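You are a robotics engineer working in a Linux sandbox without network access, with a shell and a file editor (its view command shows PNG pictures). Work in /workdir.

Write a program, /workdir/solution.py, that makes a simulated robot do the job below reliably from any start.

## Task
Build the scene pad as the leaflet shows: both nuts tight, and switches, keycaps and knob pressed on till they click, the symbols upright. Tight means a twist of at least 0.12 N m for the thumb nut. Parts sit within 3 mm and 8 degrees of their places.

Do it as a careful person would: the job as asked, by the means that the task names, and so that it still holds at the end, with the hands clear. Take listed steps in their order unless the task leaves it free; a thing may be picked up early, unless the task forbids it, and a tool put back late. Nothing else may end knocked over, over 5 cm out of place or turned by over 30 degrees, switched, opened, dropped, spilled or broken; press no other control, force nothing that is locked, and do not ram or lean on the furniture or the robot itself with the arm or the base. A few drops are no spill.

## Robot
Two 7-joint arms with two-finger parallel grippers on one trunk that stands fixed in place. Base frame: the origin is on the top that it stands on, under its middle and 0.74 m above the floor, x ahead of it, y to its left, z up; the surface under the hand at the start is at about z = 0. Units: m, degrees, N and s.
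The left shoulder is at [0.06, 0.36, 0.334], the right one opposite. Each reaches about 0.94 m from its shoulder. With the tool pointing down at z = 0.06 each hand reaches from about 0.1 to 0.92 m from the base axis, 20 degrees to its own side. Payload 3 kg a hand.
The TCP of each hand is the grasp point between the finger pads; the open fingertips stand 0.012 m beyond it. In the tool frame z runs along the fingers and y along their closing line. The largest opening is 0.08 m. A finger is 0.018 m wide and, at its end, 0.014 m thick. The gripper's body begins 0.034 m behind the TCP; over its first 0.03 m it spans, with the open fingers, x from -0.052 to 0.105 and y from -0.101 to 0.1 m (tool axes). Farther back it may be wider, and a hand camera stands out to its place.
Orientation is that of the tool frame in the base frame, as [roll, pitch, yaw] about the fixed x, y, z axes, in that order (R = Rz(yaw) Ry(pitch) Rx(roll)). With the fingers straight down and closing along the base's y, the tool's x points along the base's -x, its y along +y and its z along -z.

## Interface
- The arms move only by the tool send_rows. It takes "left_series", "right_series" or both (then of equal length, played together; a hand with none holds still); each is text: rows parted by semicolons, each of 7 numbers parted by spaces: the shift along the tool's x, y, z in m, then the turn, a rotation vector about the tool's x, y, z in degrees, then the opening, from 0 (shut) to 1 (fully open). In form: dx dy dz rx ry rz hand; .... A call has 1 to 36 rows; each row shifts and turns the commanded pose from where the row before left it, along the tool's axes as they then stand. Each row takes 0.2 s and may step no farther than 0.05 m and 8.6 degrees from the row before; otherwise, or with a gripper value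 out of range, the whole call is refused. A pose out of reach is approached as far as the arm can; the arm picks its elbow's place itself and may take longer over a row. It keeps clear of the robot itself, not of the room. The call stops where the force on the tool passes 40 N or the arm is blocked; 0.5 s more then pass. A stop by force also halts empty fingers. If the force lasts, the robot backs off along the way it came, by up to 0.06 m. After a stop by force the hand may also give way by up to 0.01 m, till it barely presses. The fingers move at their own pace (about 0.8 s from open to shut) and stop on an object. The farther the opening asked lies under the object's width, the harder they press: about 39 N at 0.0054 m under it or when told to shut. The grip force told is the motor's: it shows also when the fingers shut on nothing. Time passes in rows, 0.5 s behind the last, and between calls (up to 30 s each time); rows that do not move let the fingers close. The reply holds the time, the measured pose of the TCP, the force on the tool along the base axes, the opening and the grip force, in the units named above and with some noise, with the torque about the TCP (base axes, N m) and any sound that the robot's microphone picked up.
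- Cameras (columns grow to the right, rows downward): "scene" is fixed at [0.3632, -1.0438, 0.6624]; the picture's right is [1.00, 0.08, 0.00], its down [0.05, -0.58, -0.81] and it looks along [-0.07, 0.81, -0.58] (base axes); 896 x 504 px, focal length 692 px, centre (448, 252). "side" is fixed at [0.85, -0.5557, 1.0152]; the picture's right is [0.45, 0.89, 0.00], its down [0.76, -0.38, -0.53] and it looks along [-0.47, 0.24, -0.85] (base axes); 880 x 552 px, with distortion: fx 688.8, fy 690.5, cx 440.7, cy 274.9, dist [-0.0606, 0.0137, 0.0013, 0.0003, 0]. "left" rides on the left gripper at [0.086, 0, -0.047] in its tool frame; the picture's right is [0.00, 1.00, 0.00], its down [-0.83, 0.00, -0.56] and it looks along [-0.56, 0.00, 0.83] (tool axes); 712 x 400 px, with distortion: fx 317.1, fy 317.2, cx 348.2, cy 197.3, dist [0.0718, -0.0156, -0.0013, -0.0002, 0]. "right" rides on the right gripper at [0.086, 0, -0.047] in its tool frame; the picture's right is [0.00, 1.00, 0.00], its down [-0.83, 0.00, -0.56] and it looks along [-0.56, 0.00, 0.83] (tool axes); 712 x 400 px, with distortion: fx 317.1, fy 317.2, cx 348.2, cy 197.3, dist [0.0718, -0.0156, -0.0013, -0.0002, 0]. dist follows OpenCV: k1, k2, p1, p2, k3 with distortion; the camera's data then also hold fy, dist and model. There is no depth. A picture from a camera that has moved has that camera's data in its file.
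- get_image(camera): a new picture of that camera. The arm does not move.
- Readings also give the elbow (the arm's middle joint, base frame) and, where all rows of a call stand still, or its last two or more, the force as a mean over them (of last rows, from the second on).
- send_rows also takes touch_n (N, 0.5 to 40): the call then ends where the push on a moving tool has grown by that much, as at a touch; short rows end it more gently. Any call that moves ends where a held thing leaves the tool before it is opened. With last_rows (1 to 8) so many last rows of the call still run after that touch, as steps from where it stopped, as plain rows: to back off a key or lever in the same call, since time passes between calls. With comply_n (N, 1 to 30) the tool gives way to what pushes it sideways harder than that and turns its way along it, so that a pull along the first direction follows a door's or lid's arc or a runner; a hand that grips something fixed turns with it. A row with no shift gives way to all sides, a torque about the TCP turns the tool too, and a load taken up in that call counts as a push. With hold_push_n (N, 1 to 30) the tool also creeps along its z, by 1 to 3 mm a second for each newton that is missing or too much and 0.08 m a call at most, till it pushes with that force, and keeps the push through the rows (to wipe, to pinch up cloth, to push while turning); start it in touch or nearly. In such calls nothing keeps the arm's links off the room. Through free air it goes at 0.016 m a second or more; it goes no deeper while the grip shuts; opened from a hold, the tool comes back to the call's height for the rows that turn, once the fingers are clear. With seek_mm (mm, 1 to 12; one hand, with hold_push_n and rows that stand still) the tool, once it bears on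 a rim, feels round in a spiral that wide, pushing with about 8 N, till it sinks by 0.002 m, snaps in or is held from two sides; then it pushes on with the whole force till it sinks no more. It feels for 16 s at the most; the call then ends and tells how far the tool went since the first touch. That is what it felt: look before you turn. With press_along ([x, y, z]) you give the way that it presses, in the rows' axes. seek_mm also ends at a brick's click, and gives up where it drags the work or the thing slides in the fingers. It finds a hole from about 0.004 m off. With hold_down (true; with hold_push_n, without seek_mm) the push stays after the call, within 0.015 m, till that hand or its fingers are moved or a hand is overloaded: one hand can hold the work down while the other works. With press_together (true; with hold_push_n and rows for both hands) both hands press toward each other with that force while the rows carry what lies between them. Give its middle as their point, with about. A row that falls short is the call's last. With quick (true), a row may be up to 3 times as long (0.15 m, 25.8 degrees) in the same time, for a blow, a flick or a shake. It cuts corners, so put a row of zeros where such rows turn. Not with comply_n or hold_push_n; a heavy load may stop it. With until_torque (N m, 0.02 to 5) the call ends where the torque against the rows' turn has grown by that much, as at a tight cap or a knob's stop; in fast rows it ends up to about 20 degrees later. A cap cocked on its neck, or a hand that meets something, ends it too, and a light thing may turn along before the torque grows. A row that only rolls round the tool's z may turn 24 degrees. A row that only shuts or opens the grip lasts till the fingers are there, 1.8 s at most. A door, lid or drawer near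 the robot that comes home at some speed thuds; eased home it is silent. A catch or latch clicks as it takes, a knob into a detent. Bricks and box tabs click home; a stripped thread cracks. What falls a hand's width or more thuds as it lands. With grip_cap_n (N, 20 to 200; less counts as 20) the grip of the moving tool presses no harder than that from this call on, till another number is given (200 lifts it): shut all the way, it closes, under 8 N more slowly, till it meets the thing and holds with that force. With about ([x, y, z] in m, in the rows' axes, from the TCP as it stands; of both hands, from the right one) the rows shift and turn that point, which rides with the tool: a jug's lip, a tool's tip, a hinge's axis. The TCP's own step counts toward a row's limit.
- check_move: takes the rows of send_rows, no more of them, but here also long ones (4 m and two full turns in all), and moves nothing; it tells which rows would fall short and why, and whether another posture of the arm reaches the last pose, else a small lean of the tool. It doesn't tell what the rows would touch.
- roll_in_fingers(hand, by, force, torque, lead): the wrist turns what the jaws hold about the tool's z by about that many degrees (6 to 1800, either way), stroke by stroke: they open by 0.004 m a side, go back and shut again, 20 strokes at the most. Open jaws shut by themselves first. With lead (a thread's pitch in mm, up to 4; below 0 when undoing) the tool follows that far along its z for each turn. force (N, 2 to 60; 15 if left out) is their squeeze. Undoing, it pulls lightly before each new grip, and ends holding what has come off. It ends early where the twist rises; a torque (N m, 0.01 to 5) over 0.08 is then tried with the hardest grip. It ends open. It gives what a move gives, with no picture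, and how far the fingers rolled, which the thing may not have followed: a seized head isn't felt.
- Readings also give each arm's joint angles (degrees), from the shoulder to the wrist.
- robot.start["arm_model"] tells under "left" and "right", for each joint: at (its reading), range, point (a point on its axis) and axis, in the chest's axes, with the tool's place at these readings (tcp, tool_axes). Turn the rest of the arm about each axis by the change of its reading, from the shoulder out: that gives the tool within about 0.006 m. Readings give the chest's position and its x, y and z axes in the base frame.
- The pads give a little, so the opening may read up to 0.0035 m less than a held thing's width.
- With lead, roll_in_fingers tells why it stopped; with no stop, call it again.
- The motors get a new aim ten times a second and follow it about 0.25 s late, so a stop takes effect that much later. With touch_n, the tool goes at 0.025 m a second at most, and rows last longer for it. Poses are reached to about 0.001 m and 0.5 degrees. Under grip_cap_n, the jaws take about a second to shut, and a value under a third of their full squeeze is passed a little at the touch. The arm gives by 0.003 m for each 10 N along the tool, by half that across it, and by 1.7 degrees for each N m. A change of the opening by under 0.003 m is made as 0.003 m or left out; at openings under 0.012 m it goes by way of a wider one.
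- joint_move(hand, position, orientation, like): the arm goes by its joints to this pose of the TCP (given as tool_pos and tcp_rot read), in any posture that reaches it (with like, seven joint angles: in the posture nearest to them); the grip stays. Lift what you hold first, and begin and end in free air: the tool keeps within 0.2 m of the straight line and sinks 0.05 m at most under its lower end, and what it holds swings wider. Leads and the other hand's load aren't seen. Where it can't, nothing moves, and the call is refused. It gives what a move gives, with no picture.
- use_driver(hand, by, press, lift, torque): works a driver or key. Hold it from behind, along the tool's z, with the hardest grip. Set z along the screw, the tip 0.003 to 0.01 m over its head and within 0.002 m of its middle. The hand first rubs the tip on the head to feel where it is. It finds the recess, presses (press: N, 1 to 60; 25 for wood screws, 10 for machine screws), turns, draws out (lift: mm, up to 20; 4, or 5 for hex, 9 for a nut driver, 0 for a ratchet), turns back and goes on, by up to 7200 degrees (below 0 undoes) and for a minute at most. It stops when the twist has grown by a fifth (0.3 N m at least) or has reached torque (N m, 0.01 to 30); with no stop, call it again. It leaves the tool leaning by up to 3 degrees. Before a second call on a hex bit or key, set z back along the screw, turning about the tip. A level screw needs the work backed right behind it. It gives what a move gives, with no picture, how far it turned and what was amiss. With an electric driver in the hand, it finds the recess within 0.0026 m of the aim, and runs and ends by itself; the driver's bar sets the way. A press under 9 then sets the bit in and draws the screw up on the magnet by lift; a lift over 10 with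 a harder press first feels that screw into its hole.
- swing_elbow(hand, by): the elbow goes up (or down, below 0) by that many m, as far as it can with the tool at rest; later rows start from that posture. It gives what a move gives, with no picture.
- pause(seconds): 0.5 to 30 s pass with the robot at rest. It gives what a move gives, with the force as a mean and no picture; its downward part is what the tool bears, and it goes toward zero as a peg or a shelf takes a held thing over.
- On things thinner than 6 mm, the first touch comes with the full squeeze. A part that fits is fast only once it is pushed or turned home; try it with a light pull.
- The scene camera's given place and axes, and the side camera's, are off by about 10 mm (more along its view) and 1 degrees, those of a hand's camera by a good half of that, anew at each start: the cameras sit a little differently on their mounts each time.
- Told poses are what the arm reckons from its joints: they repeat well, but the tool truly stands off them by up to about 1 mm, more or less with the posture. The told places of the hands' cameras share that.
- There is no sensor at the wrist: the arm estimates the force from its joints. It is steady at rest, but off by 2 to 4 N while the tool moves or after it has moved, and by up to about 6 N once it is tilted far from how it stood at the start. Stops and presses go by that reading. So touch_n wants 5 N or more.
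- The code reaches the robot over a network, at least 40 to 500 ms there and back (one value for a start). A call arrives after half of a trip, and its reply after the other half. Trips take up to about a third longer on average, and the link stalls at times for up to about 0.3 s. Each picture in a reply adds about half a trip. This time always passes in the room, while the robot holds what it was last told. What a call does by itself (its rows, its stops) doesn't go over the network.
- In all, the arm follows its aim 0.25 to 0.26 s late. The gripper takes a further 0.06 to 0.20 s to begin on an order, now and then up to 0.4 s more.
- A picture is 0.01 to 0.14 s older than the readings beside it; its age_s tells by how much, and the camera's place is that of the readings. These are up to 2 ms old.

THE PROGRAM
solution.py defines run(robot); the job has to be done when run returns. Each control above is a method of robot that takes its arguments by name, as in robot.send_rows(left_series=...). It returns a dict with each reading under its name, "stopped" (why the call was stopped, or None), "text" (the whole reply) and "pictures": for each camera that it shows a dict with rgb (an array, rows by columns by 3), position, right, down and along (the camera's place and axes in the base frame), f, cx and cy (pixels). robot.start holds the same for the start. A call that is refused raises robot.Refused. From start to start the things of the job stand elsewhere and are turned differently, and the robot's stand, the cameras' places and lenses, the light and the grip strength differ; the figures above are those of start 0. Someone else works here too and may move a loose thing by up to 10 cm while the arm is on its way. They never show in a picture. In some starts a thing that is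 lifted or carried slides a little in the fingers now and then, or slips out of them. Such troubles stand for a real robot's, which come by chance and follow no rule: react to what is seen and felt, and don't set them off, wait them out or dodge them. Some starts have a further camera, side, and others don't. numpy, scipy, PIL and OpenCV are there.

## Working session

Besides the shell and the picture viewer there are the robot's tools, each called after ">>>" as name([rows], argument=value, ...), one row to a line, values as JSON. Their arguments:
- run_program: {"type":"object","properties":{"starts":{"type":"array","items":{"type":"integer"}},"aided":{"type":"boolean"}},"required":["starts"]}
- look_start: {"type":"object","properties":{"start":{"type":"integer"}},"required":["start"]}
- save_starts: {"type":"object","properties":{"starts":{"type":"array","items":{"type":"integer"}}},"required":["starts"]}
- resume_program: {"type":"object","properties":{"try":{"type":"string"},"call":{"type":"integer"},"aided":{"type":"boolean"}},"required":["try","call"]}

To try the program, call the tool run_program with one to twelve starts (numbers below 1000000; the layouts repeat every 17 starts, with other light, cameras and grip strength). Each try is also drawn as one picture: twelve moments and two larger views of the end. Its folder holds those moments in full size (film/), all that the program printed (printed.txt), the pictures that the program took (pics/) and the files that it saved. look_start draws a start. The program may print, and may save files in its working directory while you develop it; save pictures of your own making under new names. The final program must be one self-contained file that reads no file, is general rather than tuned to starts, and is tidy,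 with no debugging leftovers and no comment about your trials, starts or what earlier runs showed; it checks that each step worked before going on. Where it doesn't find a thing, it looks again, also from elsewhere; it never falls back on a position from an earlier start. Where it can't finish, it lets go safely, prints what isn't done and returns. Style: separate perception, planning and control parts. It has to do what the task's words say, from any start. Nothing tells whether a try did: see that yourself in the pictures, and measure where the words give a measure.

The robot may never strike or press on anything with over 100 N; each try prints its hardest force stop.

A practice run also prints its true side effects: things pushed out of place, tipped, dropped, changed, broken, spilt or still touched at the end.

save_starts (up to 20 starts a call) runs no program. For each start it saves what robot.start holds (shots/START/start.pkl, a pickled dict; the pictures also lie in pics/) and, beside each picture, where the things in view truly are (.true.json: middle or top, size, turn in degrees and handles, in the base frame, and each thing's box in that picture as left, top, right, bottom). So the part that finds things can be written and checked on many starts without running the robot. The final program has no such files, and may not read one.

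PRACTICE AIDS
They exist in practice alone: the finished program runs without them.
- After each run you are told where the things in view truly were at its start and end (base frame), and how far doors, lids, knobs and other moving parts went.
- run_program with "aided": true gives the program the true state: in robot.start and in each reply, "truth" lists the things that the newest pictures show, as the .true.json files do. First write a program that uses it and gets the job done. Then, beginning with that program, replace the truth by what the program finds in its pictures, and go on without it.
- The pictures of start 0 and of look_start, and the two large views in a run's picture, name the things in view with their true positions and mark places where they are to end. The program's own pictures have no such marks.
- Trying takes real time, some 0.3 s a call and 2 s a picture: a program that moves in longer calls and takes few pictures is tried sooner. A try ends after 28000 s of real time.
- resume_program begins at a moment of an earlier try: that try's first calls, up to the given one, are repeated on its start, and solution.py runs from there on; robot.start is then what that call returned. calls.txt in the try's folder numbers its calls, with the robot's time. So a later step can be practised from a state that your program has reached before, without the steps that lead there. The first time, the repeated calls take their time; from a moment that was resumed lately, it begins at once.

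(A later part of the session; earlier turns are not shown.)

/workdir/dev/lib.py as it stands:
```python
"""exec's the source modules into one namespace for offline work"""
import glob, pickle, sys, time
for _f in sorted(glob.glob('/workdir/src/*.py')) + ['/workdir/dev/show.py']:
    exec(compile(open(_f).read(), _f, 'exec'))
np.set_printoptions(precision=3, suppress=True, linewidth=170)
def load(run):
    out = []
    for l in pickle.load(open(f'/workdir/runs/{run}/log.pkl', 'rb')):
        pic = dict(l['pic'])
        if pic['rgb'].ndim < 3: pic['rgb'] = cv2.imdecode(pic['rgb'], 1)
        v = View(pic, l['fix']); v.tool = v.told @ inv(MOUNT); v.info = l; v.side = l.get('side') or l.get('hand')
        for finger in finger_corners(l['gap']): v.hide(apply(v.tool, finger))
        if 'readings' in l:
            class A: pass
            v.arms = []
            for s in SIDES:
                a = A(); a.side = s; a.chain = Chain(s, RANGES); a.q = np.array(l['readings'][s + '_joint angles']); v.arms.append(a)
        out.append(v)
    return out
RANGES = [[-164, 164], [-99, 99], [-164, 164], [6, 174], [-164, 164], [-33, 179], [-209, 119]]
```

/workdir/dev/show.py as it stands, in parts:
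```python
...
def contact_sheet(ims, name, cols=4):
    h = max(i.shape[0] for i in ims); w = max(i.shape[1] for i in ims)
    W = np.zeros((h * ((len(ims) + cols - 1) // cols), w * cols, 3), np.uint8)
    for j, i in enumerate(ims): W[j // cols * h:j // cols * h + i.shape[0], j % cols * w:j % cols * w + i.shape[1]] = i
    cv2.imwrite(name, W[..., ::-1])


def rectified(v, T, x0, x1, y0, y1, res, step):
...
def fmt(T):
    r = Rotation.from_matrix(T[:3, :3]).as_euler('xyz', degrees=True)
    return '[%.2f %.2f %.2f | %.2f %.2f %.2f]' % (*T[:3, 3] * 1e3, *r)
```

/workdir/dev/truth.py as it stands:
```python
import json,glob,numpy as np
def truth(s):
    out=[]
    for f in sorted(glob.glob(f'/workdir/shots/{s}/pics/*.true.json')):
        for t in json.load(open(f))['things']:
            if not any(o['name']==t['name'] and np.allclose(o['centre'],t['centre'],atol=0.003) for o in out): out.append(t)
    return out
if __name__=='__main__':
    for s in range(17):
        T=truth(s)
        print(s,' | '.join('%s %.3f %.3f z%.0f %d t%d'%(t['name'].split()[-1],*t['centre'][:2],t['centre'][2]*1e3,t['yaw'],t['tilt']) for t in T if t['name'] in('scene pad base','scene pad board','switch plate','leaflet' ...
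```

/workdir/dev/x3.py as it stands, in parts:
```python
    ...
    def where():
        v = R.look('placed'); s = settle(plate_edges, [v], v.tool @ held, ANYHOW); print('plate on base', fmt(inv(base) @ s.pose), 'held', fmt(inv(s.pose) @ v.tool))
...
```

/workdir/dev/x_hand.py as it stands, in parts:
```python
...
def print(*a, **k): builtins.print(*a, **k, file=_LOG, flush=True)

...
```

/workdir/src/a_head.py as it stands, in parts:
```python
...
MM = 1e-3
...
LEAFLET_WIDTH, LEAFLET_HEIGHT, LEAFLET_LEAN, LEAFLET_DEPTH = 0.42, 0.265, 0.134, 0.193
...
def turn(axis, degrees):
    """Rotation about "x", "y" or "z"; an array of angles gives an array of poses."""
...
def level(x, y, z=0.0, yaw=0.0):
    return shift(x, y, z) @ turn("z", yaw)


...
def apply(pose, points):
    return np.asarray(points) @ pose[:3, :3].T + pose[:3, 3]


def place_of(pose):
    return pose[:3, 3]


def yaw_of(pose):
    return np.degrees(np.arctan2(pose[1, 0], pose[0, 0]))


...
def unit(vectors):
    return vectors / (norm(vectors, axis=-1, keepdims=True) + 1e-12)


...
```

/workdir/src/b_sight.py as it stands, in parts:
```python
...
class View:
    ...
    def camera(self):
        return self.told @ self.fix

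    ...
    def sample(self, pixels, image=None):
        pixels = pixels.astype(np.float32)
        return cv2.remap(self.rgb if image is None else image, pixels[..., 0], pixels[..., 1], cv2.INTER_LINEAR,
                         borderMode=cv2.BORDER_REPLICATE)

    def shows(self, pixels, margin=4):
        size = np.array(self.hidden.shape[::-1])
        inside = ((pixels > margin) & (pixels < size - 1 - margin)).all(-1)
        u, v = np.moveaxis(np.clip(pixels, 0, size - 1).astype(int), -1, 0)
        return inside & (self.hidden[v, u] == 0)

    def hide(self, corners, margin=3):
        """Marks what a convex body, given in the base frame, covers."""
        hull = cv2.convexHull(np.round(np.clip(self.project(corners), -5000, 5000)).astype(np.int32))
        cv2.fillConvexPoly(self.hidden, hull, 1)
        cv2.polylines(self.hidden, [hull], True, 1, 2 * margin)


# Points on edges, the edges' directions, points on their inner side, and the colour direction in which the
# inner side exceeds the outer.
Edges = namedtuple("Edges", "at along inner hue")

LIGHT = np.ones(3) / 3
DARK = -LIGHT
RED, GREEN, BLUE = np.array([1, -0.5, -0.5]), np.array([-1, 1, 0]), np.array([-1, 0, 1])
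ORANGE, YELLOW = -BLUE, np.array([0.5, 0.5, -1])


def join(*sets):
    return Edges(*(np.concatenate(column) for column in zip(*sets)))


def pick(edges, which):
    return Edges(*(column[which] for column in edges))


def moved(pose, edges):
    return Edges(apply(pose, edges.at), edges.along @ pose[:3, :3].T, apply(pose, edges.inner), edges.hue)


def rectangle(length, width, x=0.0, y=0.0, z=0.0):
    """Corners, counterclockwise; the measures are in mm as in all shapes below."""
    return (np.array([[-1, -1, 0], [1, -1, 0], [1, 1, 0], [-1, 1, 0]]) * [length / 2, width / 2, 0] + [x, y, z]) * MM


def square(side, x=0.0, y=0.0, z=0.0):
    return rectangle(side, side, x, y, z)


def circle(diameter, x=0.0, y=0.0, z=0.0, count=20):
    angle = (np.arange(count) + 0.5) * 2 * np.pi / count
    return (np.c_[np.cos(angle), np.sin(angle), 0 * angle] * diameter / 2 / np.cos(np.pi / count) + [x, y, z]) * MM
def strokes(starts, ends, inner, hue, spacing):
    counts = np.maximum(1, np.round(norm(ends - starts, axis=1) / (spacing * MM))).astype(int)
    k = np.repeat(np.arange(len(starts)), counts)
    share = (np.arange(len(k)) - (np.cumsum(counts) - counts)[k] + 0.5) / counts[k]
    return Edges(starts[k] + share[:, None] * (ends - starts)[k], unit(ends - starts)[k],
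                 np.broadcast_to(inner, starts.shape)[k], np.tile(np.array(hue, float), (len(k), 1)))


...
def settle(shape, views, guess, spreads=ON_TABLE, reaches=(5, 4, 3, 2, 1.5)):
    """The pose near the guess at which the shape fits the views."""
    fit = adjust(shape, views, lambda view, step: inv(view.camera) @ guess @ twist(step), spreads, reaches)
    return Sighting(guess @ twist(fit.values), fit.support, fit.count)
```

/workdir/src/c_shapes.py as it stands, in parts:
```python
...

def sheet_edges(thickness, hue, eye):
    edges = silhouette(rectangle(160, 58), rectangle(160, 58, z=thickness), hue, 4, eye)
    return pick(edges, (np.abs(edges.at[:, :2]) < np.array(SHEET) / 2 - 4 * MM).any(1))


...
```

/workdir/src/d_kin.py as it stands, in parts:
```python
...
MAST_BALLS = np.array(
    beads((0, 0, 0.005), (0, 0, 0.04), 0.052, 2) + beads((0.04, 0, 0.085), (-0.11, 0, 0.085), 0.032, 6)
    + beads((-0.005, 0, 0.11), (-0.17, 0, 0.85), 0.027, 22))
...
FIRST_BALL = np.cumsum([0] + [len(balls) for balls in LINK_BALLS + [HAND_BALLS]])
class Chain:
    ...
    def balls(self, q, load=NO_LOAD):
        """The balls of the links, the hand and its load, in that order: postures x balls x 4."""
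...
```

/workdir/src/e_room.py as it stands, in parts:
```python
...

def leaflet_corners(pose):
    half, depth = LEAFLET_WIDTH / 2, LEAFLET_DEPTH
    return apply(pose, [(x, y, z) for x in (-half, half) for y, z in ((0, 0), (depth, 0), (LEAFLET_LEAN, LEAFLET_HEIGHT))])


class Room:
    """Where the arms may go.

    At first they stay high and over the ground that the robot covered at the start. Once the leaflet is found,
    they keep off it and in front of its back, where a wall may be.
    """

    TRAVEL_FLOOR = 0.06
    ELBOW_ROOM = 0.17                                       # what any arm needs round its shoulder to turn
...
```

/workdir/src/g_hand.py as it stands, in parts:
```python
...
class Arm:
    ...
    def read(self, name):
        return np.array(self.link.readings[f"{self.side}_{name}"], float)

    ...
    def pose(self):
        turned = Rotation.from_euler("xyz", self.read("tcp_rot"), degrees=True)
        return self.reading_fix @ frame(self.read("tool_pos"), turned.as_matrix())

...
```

View /workdir/tmp/a.png

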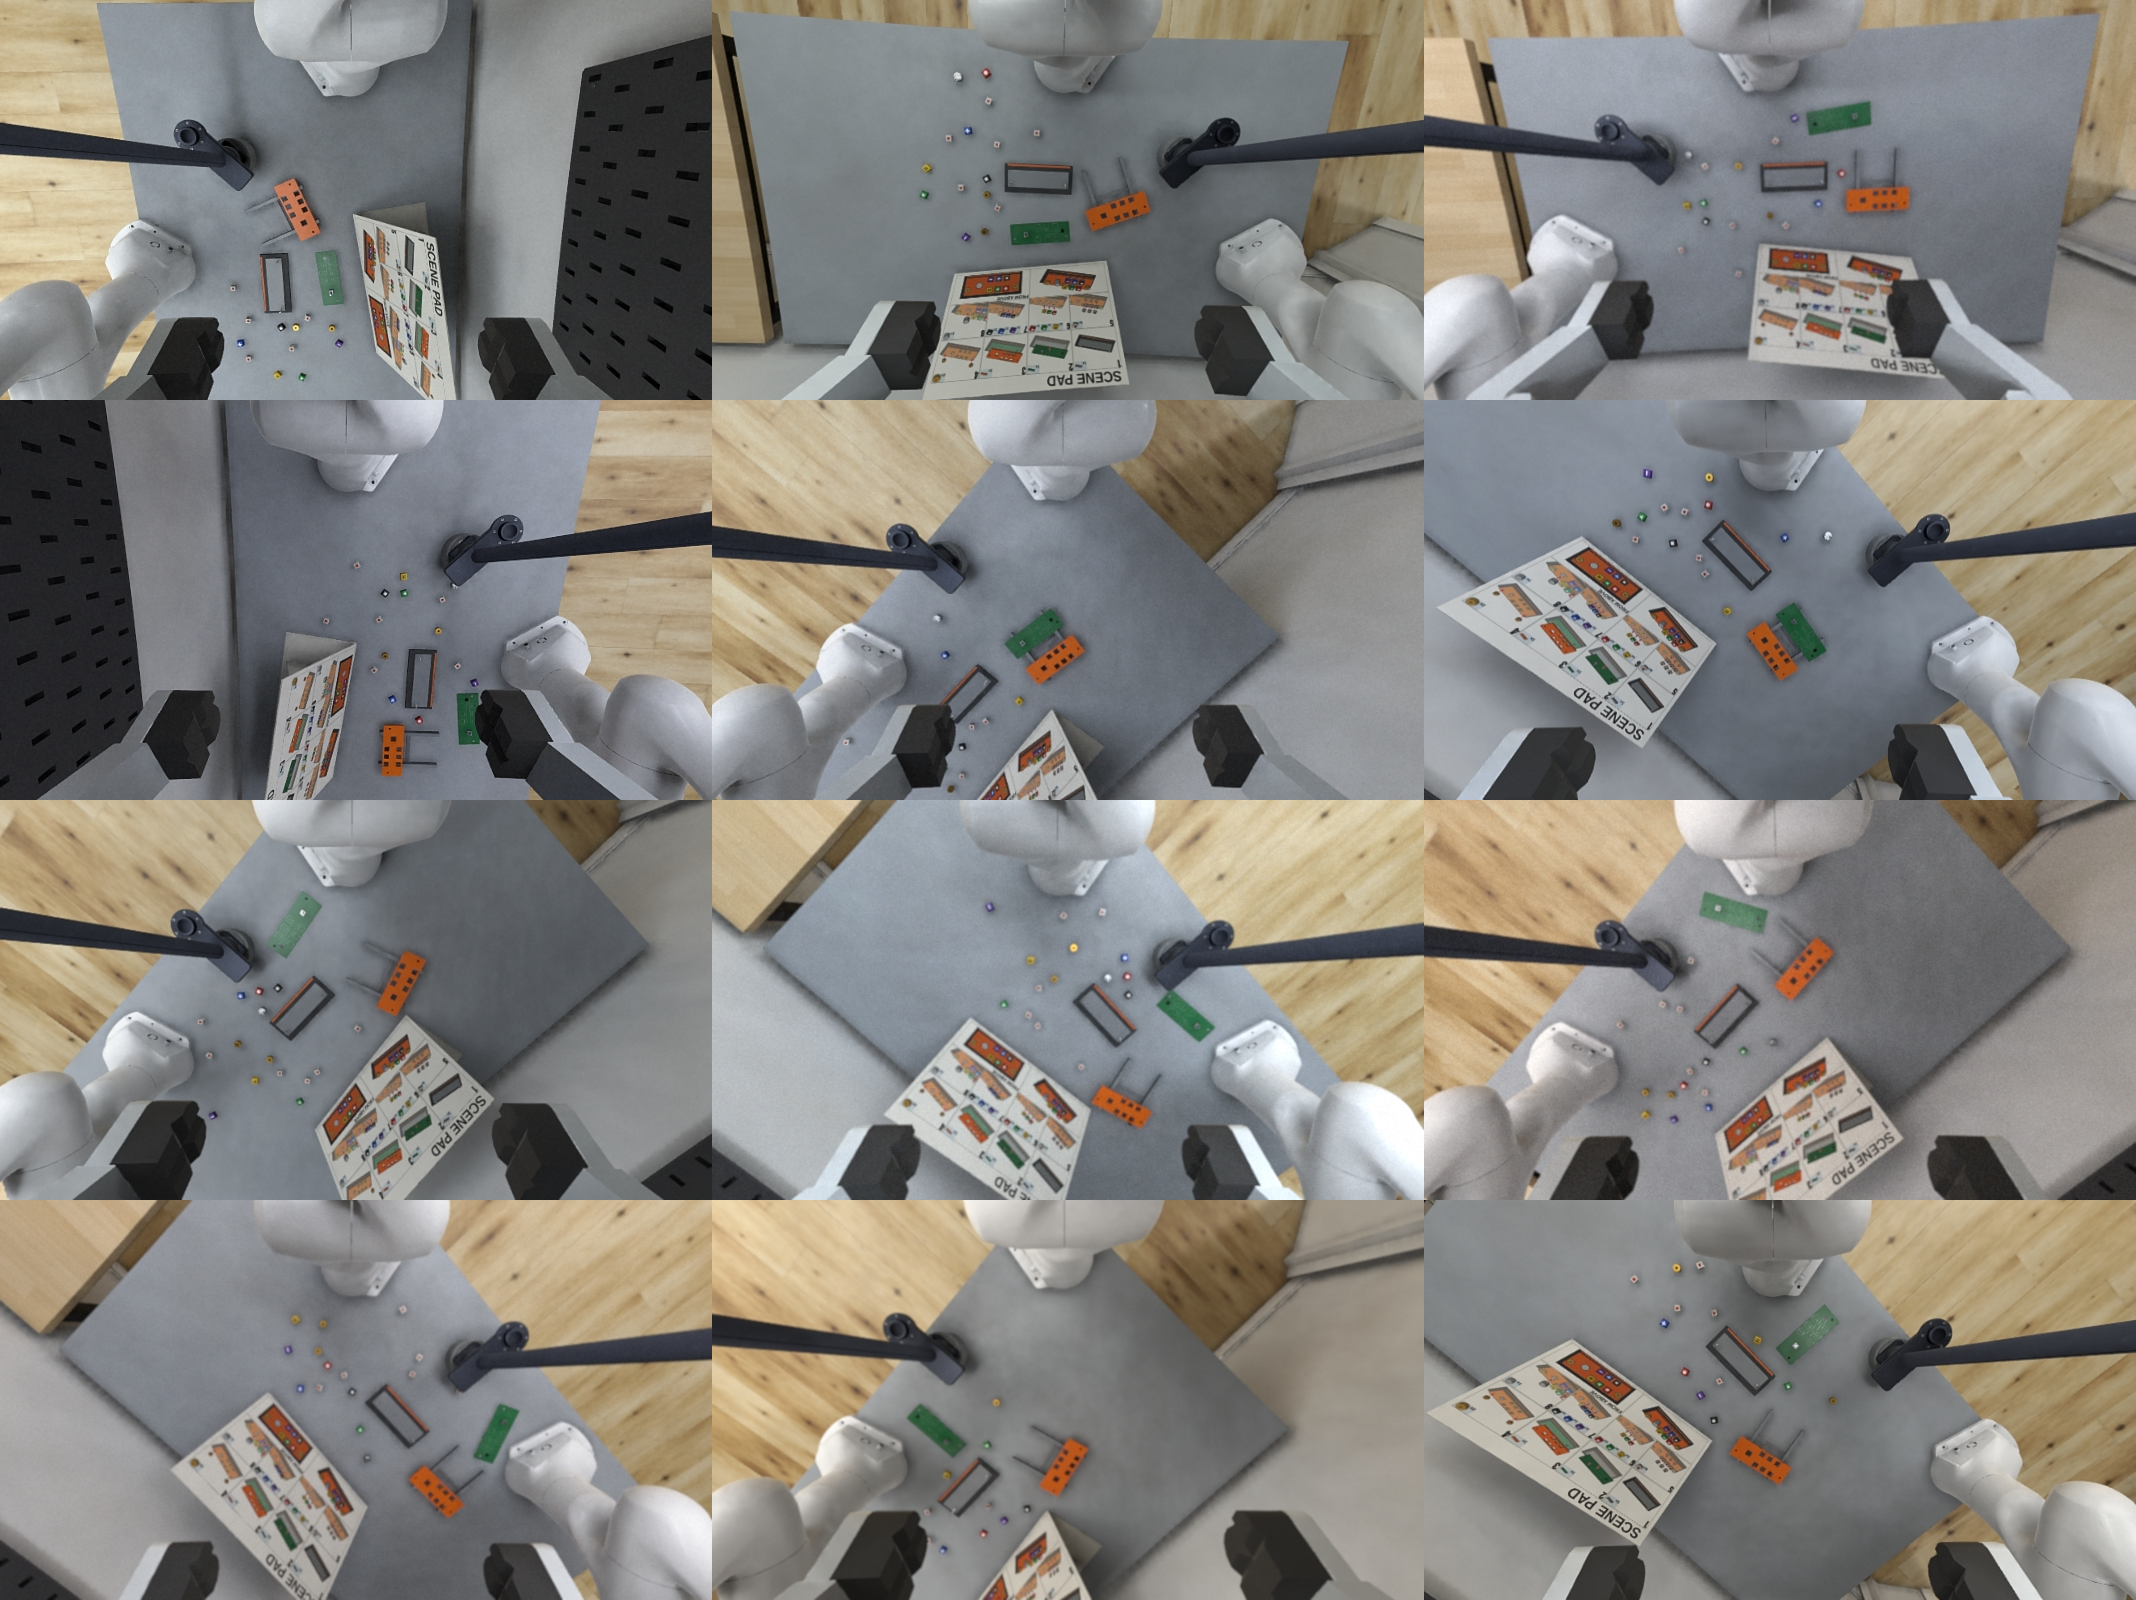

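```bash
cd /workdir; python - <<'E'
s=open('src/b_sight.py').read()
s=s.replace('''        cv2.polylines(self.hidden, [hull], True, 1, 2 * margin)
''','''        cv2.polylines(self.hidden, [hull], True, 1, 2 * margin)

    @cached_property
    def rays(self):
        """Directions, in the camera's frame, of every fourth pixel each way."""
        height, width = self.hidden.shape
        pixels = np.stack(np.meshgrid(np.arange(1.5, width, 4), np.arange(1.5, height, 4)), -1)
        flat = cv2.undistortPoints(pixels.reshape(-1, 1, 2), self.lens, self.distortion).reshape(pixels.shape)
        return unit(np.dstack([flat, np.ones(flat.shape[:2])]))

    def hide_balls(self, balls, margin):
        middles, radii = apply(inv(self.camera), balls[:, :3]), balls[:, 3] + margin
        distances = norm(middles, axis=1)
        outside = distances > radii
        covered = self.rays @ unit(middles[outside]).T > np.sqrt(1 - (radii / distances)[outside] ** 2)
        self.hidden |= cv2.resize(covered.any(-1).astype(np.uint8), self.hidden.shape[::-1])

    def plan(self, image, points):
        """The image's values at points of the room, and zero where the view doesn't show them."""
        local = apply(inv(self.camera), points)
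        pixels = self.pixels(local)
        shown = self.shows(pixels) & (local[..., 2] > 0.02)
        return self.sample(pixels, image) * shown.reshape(shown.shape + (1,) * (image.ndim - 2))

    @cached_property
    def tints(self):
        """For each pixel, against the table's grey: how much lighter, redder than green and yellower than blue."""
        small = self.rgb[2::4, 2::4]
        rays = self.rays @ self.camera[:3, :3].T
        spots = place_of(self.camera) + rays * (self.camera[2, 3] / np.maximum(-rays[..., 2:], 1e-3))
        grey = (np.ptp(small, axis=2) < 0.25 * small.mean(2)) & (small.mean(2) > 55) & (self.hidden[2::4, 2::4] == 0)
        near = grey & (np.abs(spots[..., :2] - (0.25, 0)) < (0.2, 0.4)).all(-1)
        table = np.median(small[near if near.sum() > 300 else grey if grey.any() else ...].reshape(-1, 3), 0)
        mix = np.array([[1 / 3, 1 / 3, 1 / 3], [1, -1, 0], [0.5, 0.5, -1]])
        return (np.log((self.rgb + 15) / (table + 15)) @ mix.T).astype(np.float32)
''')
open('src/b_sight.py','w').write(s)
s=open('src/c_shapes.py').read()
s=s.replace('''def sheet_edges(''','''def leaflet_edges(eye):
    face = leaflet_corners(np.eye(4))[[0, 3, 5, 2]]
    return strokes(face, np.roll(face, -1, 0), face.mean(0), LIGHT, 12)


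def sheet_edges(''')
open('src/c_shapes.py','w').write(s)
s=open('src/e_room.py').read()
i=s.index('def leaflet_corners'); j=s.index('class Room')
lc=s[i:j]; s=s[:i]+s[j:]
open('src/e_room.py','w').write(s)
s=open('src/c_shapes.py').read()
s=s.replace('def leaflet_edges',lc+'def leaflet_edges')
open('src/c_shapes.py','w').write(s)
E
cat > src/c_spot.py <<'E'


# ------------------------------------------------------------------------------------------------------
# Finding things without knowing where they are
# ------------------------------------------------------------------------------------------------------

def ramp(values, low, high):
    return np.clip((values - low) / (high - low), 0, 1).astype(np.float32)


def colour_maps(view):
    light, red, yellow = np.moveaxis(view.tints, -1, 0)
    brightest = cv2.dilate(light, np.ones((9, 9)))
    busy = cv2.blur(brightest - cv2.erode(light, np.ones((9, 9))), (15, 15))
    return {"orange": ramp(red, 0.2, 0.45) * ramp(yellow, 0.3, 0.6),
            "green": ramp(-red, 0.1, 0.3),
            "dark": ramp(-light, 0.25, 0.55) * ramp(np.abs(red), 0.35, 0.2),
            "print": ramp(cv2.blur(brightest, (15, 15)), 0.02, 0.15) * ramp(busy, 0.2, 0.45)}


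def patch(length, width, x=0.0, y=0.0, z=0.0, rim=None):
    """Points that fill a level rectangle, or only its rim; in mm."""
    points = np.stack(np.meshgrid(np.linspace(-0.5, 0.5, 41) * length, np.linspace(-0.5, 0.5, 21) * width, 0), -1)
    points = points.reshape(-1, 3)
    if rim:
        points = points[(np.abs(points[:, :2]) >= np.array([length, width]) / 2 - rim).any(1)]
    return (points + [x, y, z]) * MM


def sheet_stencil(colour, height):
    return [(colour, 1, patch(152, 52, z=height)), (colour, -1, patch(184, 80, z=height, rim=5))]


# Stencils: the colour to look for, whether it speaks for or against the thing, and where.
BASE_STENCIL = [("dark", 0.8, patch(170, 70, y=1, z=8, rim=6)), ("orange", 0.8, patch(150, 1, y=-34.4, z=8)),
                ("dark", -1, patch(198, 98, z=8, rim=4))]
LEAFLET_STENCIL = (
    [("print", 0.25, patch(400, 20, y=share * LEAFLET_LEAN / MM, z=share * LEAFLET_HEIGHT / MM))
     for share in (0.1, 0.35, 0.6, 0.85)]
    + [("print", -0.4, patch(400, 20, y=-40))]
    + [("print", -0.2, patch(20, 20, x, 0.35 * LEAFLET_LEAN / MM, 0.35 * LEAFLET_HEIGHT / MM)) for x in (-245, 245)])


def ground(middle, half, cell):
    """A square grid of points on the table."""
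    steps = np.arange(-half, half, cell)
    return np.stack(np.meshgrid(steps + middle[0], steps + middle[1], 0), -1)[:, :, 0]


def best_match(views, stencil, middle, half, cell, yaws):
    """The level pose within the square at which the stencil suits the views best, and its score (about 1)."""
    grid, maps = ground(middle, half, cell), [colour_maps(view) for view in views]
    layers = []
    for colour, _, points in stencil:
        spots = grid + [0, 0, points[0, 2]]
        seen = sum(view.plan(np.ones(view.hidden.shape, np.float32), spots) for view in views)
        layers.append(sum(view.plan(own[colour], spots) for view, own in zip(views, maps)) / np.maximum(seen, 1))
    reach = int(max(norm(points[:, :2], axis=1).max() for _, _, points in stencil) / cell) + 1
    best, best_score = None, -np.inf
    for yaw in yaws:
        score = 0
        for layer, (_, weight, points) in zip(layers, stencil):
            kernel = np.zeros((2 * reach + 1,) * 2, np.float32)
            columns, rows = np.round(apply(turn("z", yaw), points)[:, :2] / cell).astype(int).T + reach
            np.add.at(kernel, (rows, columns), weight / len(points))
            score = score + cv2.filter2D(layer, -1, kernel, borderType=cv2.BORDER_CONSTANT)
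        if score.max() > best_score:
            best, best_score = level(*grid[np.unravel_index(score.argmax(), score.shape)], yaw), score.max()
    return best, best_score
E
cat > dev/t_spot.py <<'E'
exec(open('/workdir/dev/lib.py').read())
exec(open('/workdir/dev/truth.py').read().split('if __name__')[0])
def mask(v):
    own=[a for a in v.arms if a.side==v.side][0]
    B=[MAST_BALLS]+[a.chain.foot for a in v.arms]+[a.chain.balls(a.q)[0][:FIRST_BALL[6] if a is own else None] for a in v.arms]
    v.hide_balls(np.concatenate(B), 0.008)
if __name__=='__main__':
  ims=[]; out={}
  for s in (0,1,2,4,6,8,9,10,11,12,13,15):
    V=load(f'023_start{s}')[:2]
    for v in V: mask(v)
    t=time.time()
    L,sc=best_match(V,LEAFLET_STENCIL,(0.3,0),0.7,0.012,range(0,360,5))
    f=settle(leaflet_edges,V,L,(0.03,0.03,0.003,0.1,0.1,6),(14,10,7,5,4))
    line='%d leaflet %s %.2f -> %s %.2f'%(s,fmt(L),sc,fmt(f.pose),f.support)
    for v in V: v.hide(leaflet_corners(f.pose),8)
    for v in V:
        B,sc=best_match([v],BASE_STENCIL,(0.25,0),0.5,0.004,range(0,360,5))
        b=settle(base_edges,[v],B,(0.01,0.01,0.01,0.1,0.1,4),(4,3,2,1.5))
        line+='\n     base %.2f %s %.2f'%(sc,fmt(b.pose),b.support)
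        for col,h in (('green',3),('orange',17)):
            P,sc=best_match([v],sheet_stencil(col,h),(0.25,0),0.5,0.005,range(0,180,5)); line+=' %s %.2f (%.0f %.0f %.0f)'%(col,sc,*P[:2,3]*1e3,yaw_of(P))
    print(line,'  leaflet in pad',fmt(inv(b.pose)@f.pose),'%.1fs'%(time.time()-t))
    out[s]=(f.pose,b.pose)
    v=V[1]; im=rectified(v,level(*b.pose[:2,3],0,yaw_of(b.pose)),-0.5,0.5,-0.4,0.65,0.002,0.1); ims.append(im)
  contact_sheet(ims,'/workdir/tmp/a.png',4); pickle.dump(out,open('/workdir/dev/rooms.pkl','wb'))
E
python dev/t_spot.py
```

```text
0 leaflet [488.00 -28.00 0.00 | 0.00 0.00 -40.00] 0.94 -> [484.86 -30.52 6.14 | -0.37 -0.01 -37.17] 0.39
     base 0.71 [211.97 40.92 -6.21 | 0.00 0.00 -4.28] 0.13 green 0.61 (400 -85 140) orange 0.70 (210 5 160)
     base 0.80 [187.36 -9.93 -6.98 | 0.00 0.00 156.01] 0.15 green 0.97 (395 -85 140) orange 0.92 (200 5 155)   leaflet in pad [-280.16 -102.16 13.10 | -0.37 -0.01 166.82] 2.1s
1 leaflet [488.00 104.00 0.00 | 0.00 0.00 -145.00] 0.80 -> [524.31 115.71 -3.16 | -0.09 -0.03 -142.51] 0.49
     base 0.81 [474.01 337.29 -1.29 | -0.00 0.00 26.69] 0.13 green 0.92 (275 380 50) orange 0.94 (490 300 45)
     base 0.84 [295.32 177.71 7.16 | -0.01 -0.00 -134.88] 0.66 green 0.87 (280 360 50) orange 0.97 (495 285 45)   leaflet in pad [-117.65 206.01 -10.27 | -0.08 -0.03 -7.63] 2.1s
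2 leaflet [500.00 -52.00 0.00 | 0.00 0.00 -100.00] 0.89 -> [523.25 -43.06 -24.75 | -0.08 0.02 -102.26] 0.36
     base 0.83 [394.32 73.26 -0.72 | -0.00 0.00 82.29] 0.29 green 0.93 (165 110 125) orange 0.93 (395 65 80)
     base 0.81 [375.03 49.10 0.87 | -0.00 -0.00 80.46] 0.18 green 0.95 (165 85 125) orange 0.96 (400 40 80)   leaflet in pad [-66.32 -161.44 -25.62 | -0.08 0.02 177.28] 2.1s
4 leaflet [500.00 -328.00 0.00 | 0.00 0.00 -85.00] 0.93 -> [507.58 -337.91 -0.42 | -0.06 -0.17 -84.82] 0.48
     base 0.94 [369.14 -2.70 -1.07 | -0.00 0.00 78.64] 0.19 green 0.96 (300 0 80) orange 0.97 (390 -15 80)
     base 0.94 [361.89 -5.34 1.32 | -0.00 -0.00 81.75] 0.16 green 0.98 (295 5 80) orange 0.94 (385 -15 80)   leaflet in pad [-308.23 -191.91 -1.73 | -0.07 -0.17 -166.57] 2.1s
6 leaflet [500.00 -328.00 0.00 | 0.00 0.00 -80.00] 0.93 -> [519.65 -336.40 -5.05 | -0.05 0.28 -79.92] 0.35
     base 0.82 [358.95 11.01 5.69 | 0.00 0.00 -92.42] 0.18 green 0.96 (120 -170 80) orange 0.93 (315 5 90)
     base 0.82 [361.82 -2.67 -2.36 | 0.00 -0.00 -104.96] 0.11 green 0.71 (140 -160 80) orange 0.93 (330 5 90)   leaflet in pad [281.68 238.62 -2.70 | -0.05 0.28 25.04] 2.1s
8 leaflet [512.00 104.00 0.00 | 0.00 0.00 -130.00] 0.78 -> [532.50 107.00 14.08 | -0.24 0.03 -132.80] 0.37
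     base 0.83 [301.95 192.30 11.37 | 0.00 0.00 -134.82] 0.75 green 0.55 (205 270 30) orange 0.93 (505 325 80)
     base 0.85 [471.82 354.85 -2.02 | 0.00 0.00 64.23] 0.12 green 0.94 (215 275 30) orange 0.96 (515 325 75)   leaflet in pad [-196.81 -162.40 16.09 | -0.24 0.03 162.97] 2.2s
9 leaflet [452.00 -28.00 0.00 | 0.00 0.00 -85.00] 0.93 -> [461.71 -35.16 -22.78 | -0.18 0.08 -82.97] 0.37
     base 0.82 [332.88 234.95 -11.38 | -0.00 -0.00 107.46] 0.17 green 0.54 (60 160 95) orange 0.92 (355 235 105)
     base 0.83 [335.49 224.42 -4.28 | 0.00 0.00 86.86] 0.16 green 0.96 (80 145 95) orange 0.93 (370 225 105)   leaflet in pad [-252.29 -140.23 -18.50 | -0.18 0.08 -169.83] 2.1s
10 leaflet [428.00 44.00 0.00 | 0.00 0.00 -85.00] 0.95 -> [449.38 48.11 -24.33 | 0.11 0.10 -85.77] 0.28
     base 0.84 [336.17 193.97 -9.02 | -0.00 -0.00 -116.63] 0.18 green 0.96 (180 245 165) orange 0.92 (310 205 65)
     base 0.83 [292.70 204.56 3.51 | 0.00 -0.00 62.04] 0.14 green 0.88 (185 235 165) orange 0.97 (315 190 65)   leaflet in pad [-64.72 -211.76 -27.84 | 0.11 0.10 -147.80] 2.1s
11 leaflet [476.00 -64.00 0.00 | 0.00 0.00 -35.00] 0.95 -> [483.03 -61.00 13.40 | -0.18 -0.26 -31.23] 0.56
     base 0.77 [200.30 18.21 2.22 | 0.00 0.00 149.59] 0.30 green 0.83 (75 -185 70) orange 0.77 (210 45 150)
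     base 0.80 [189.81 26.81 -3.41 | -0.00 0.00 148.39] 0.18 green 0.89 (75 -180 70) orange 0.93 (205 45 150)   leaflet in pad [-295.75 -78.92 16.80 | -0.18 -0.26 -179.61] 2.1s
12 leaflet [440.00 -64.00 0.00 | 0.00 0.00 -95.00] 0.91 -> [444.69 -67.80 17.68 | -0.32 -0.15 -93.70] 0.42
     base 0.82 [323.46 238.58 -1.38 | 0.00 0.00 -74.29] 0.12 green 0.85 (65 210 25) orange 0.93 (290 225 90)
     base 0.83 [252.26 260.46 -0.06 | -0.00 0.00 73.34] 0.11 green 0.96 (65 220 25) orange 0.96 (290 235 90)   leaflet in pad [-259.31 -278.46 17.73 | -0.32 -0.14 -167.04] 2.0s
13 leaflet [500.00 -340.00 0.00 | 0.00 0.00 -85.00] 0.90 -> [508.90 -351.97 -5.82 | -0.14 -0.19 -82.53] 0.45
     base 0.82 [396.17 -15.59 -1.70 | -0.00 -0.00 99.53] 0.18 green 0.93 (105 -175 0) orange 0.97 (420 -15 105)
     base 0.82 [415.68 -15.93 1.36 | -0.00 0.00 106.51] 0.25 green 0.59 (110 -175 0) orange 0.93 (425 -20 105)   leaflet in pad [-348.68 6.14 -7.19 | -0.14 -0.19 170.96] 2.1s
15 leaflet [500.00 104.00 0.00 | 0.00 0.00 -120.00] 0.85 -> [512.94 106.59 10.90 | -0.42 0.06 -119.04] 0.53
     base 0.82 [443.55 389.67 -4.25 | -0.00 0.00 5.87] 0.12 green 0.93 (315 435 15) orange 0.94 (455 340 15)
     base 0.83 [453.76 334.05 -3.45 | 0.00 0.00 -165.61] 0.31 green 0.58 (325 420 25) orange 0.95 (455 335 15)   leaflet in pad [-0.80 235.03 14.35 | -0.42 0.06 46.57] 2.1s
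```

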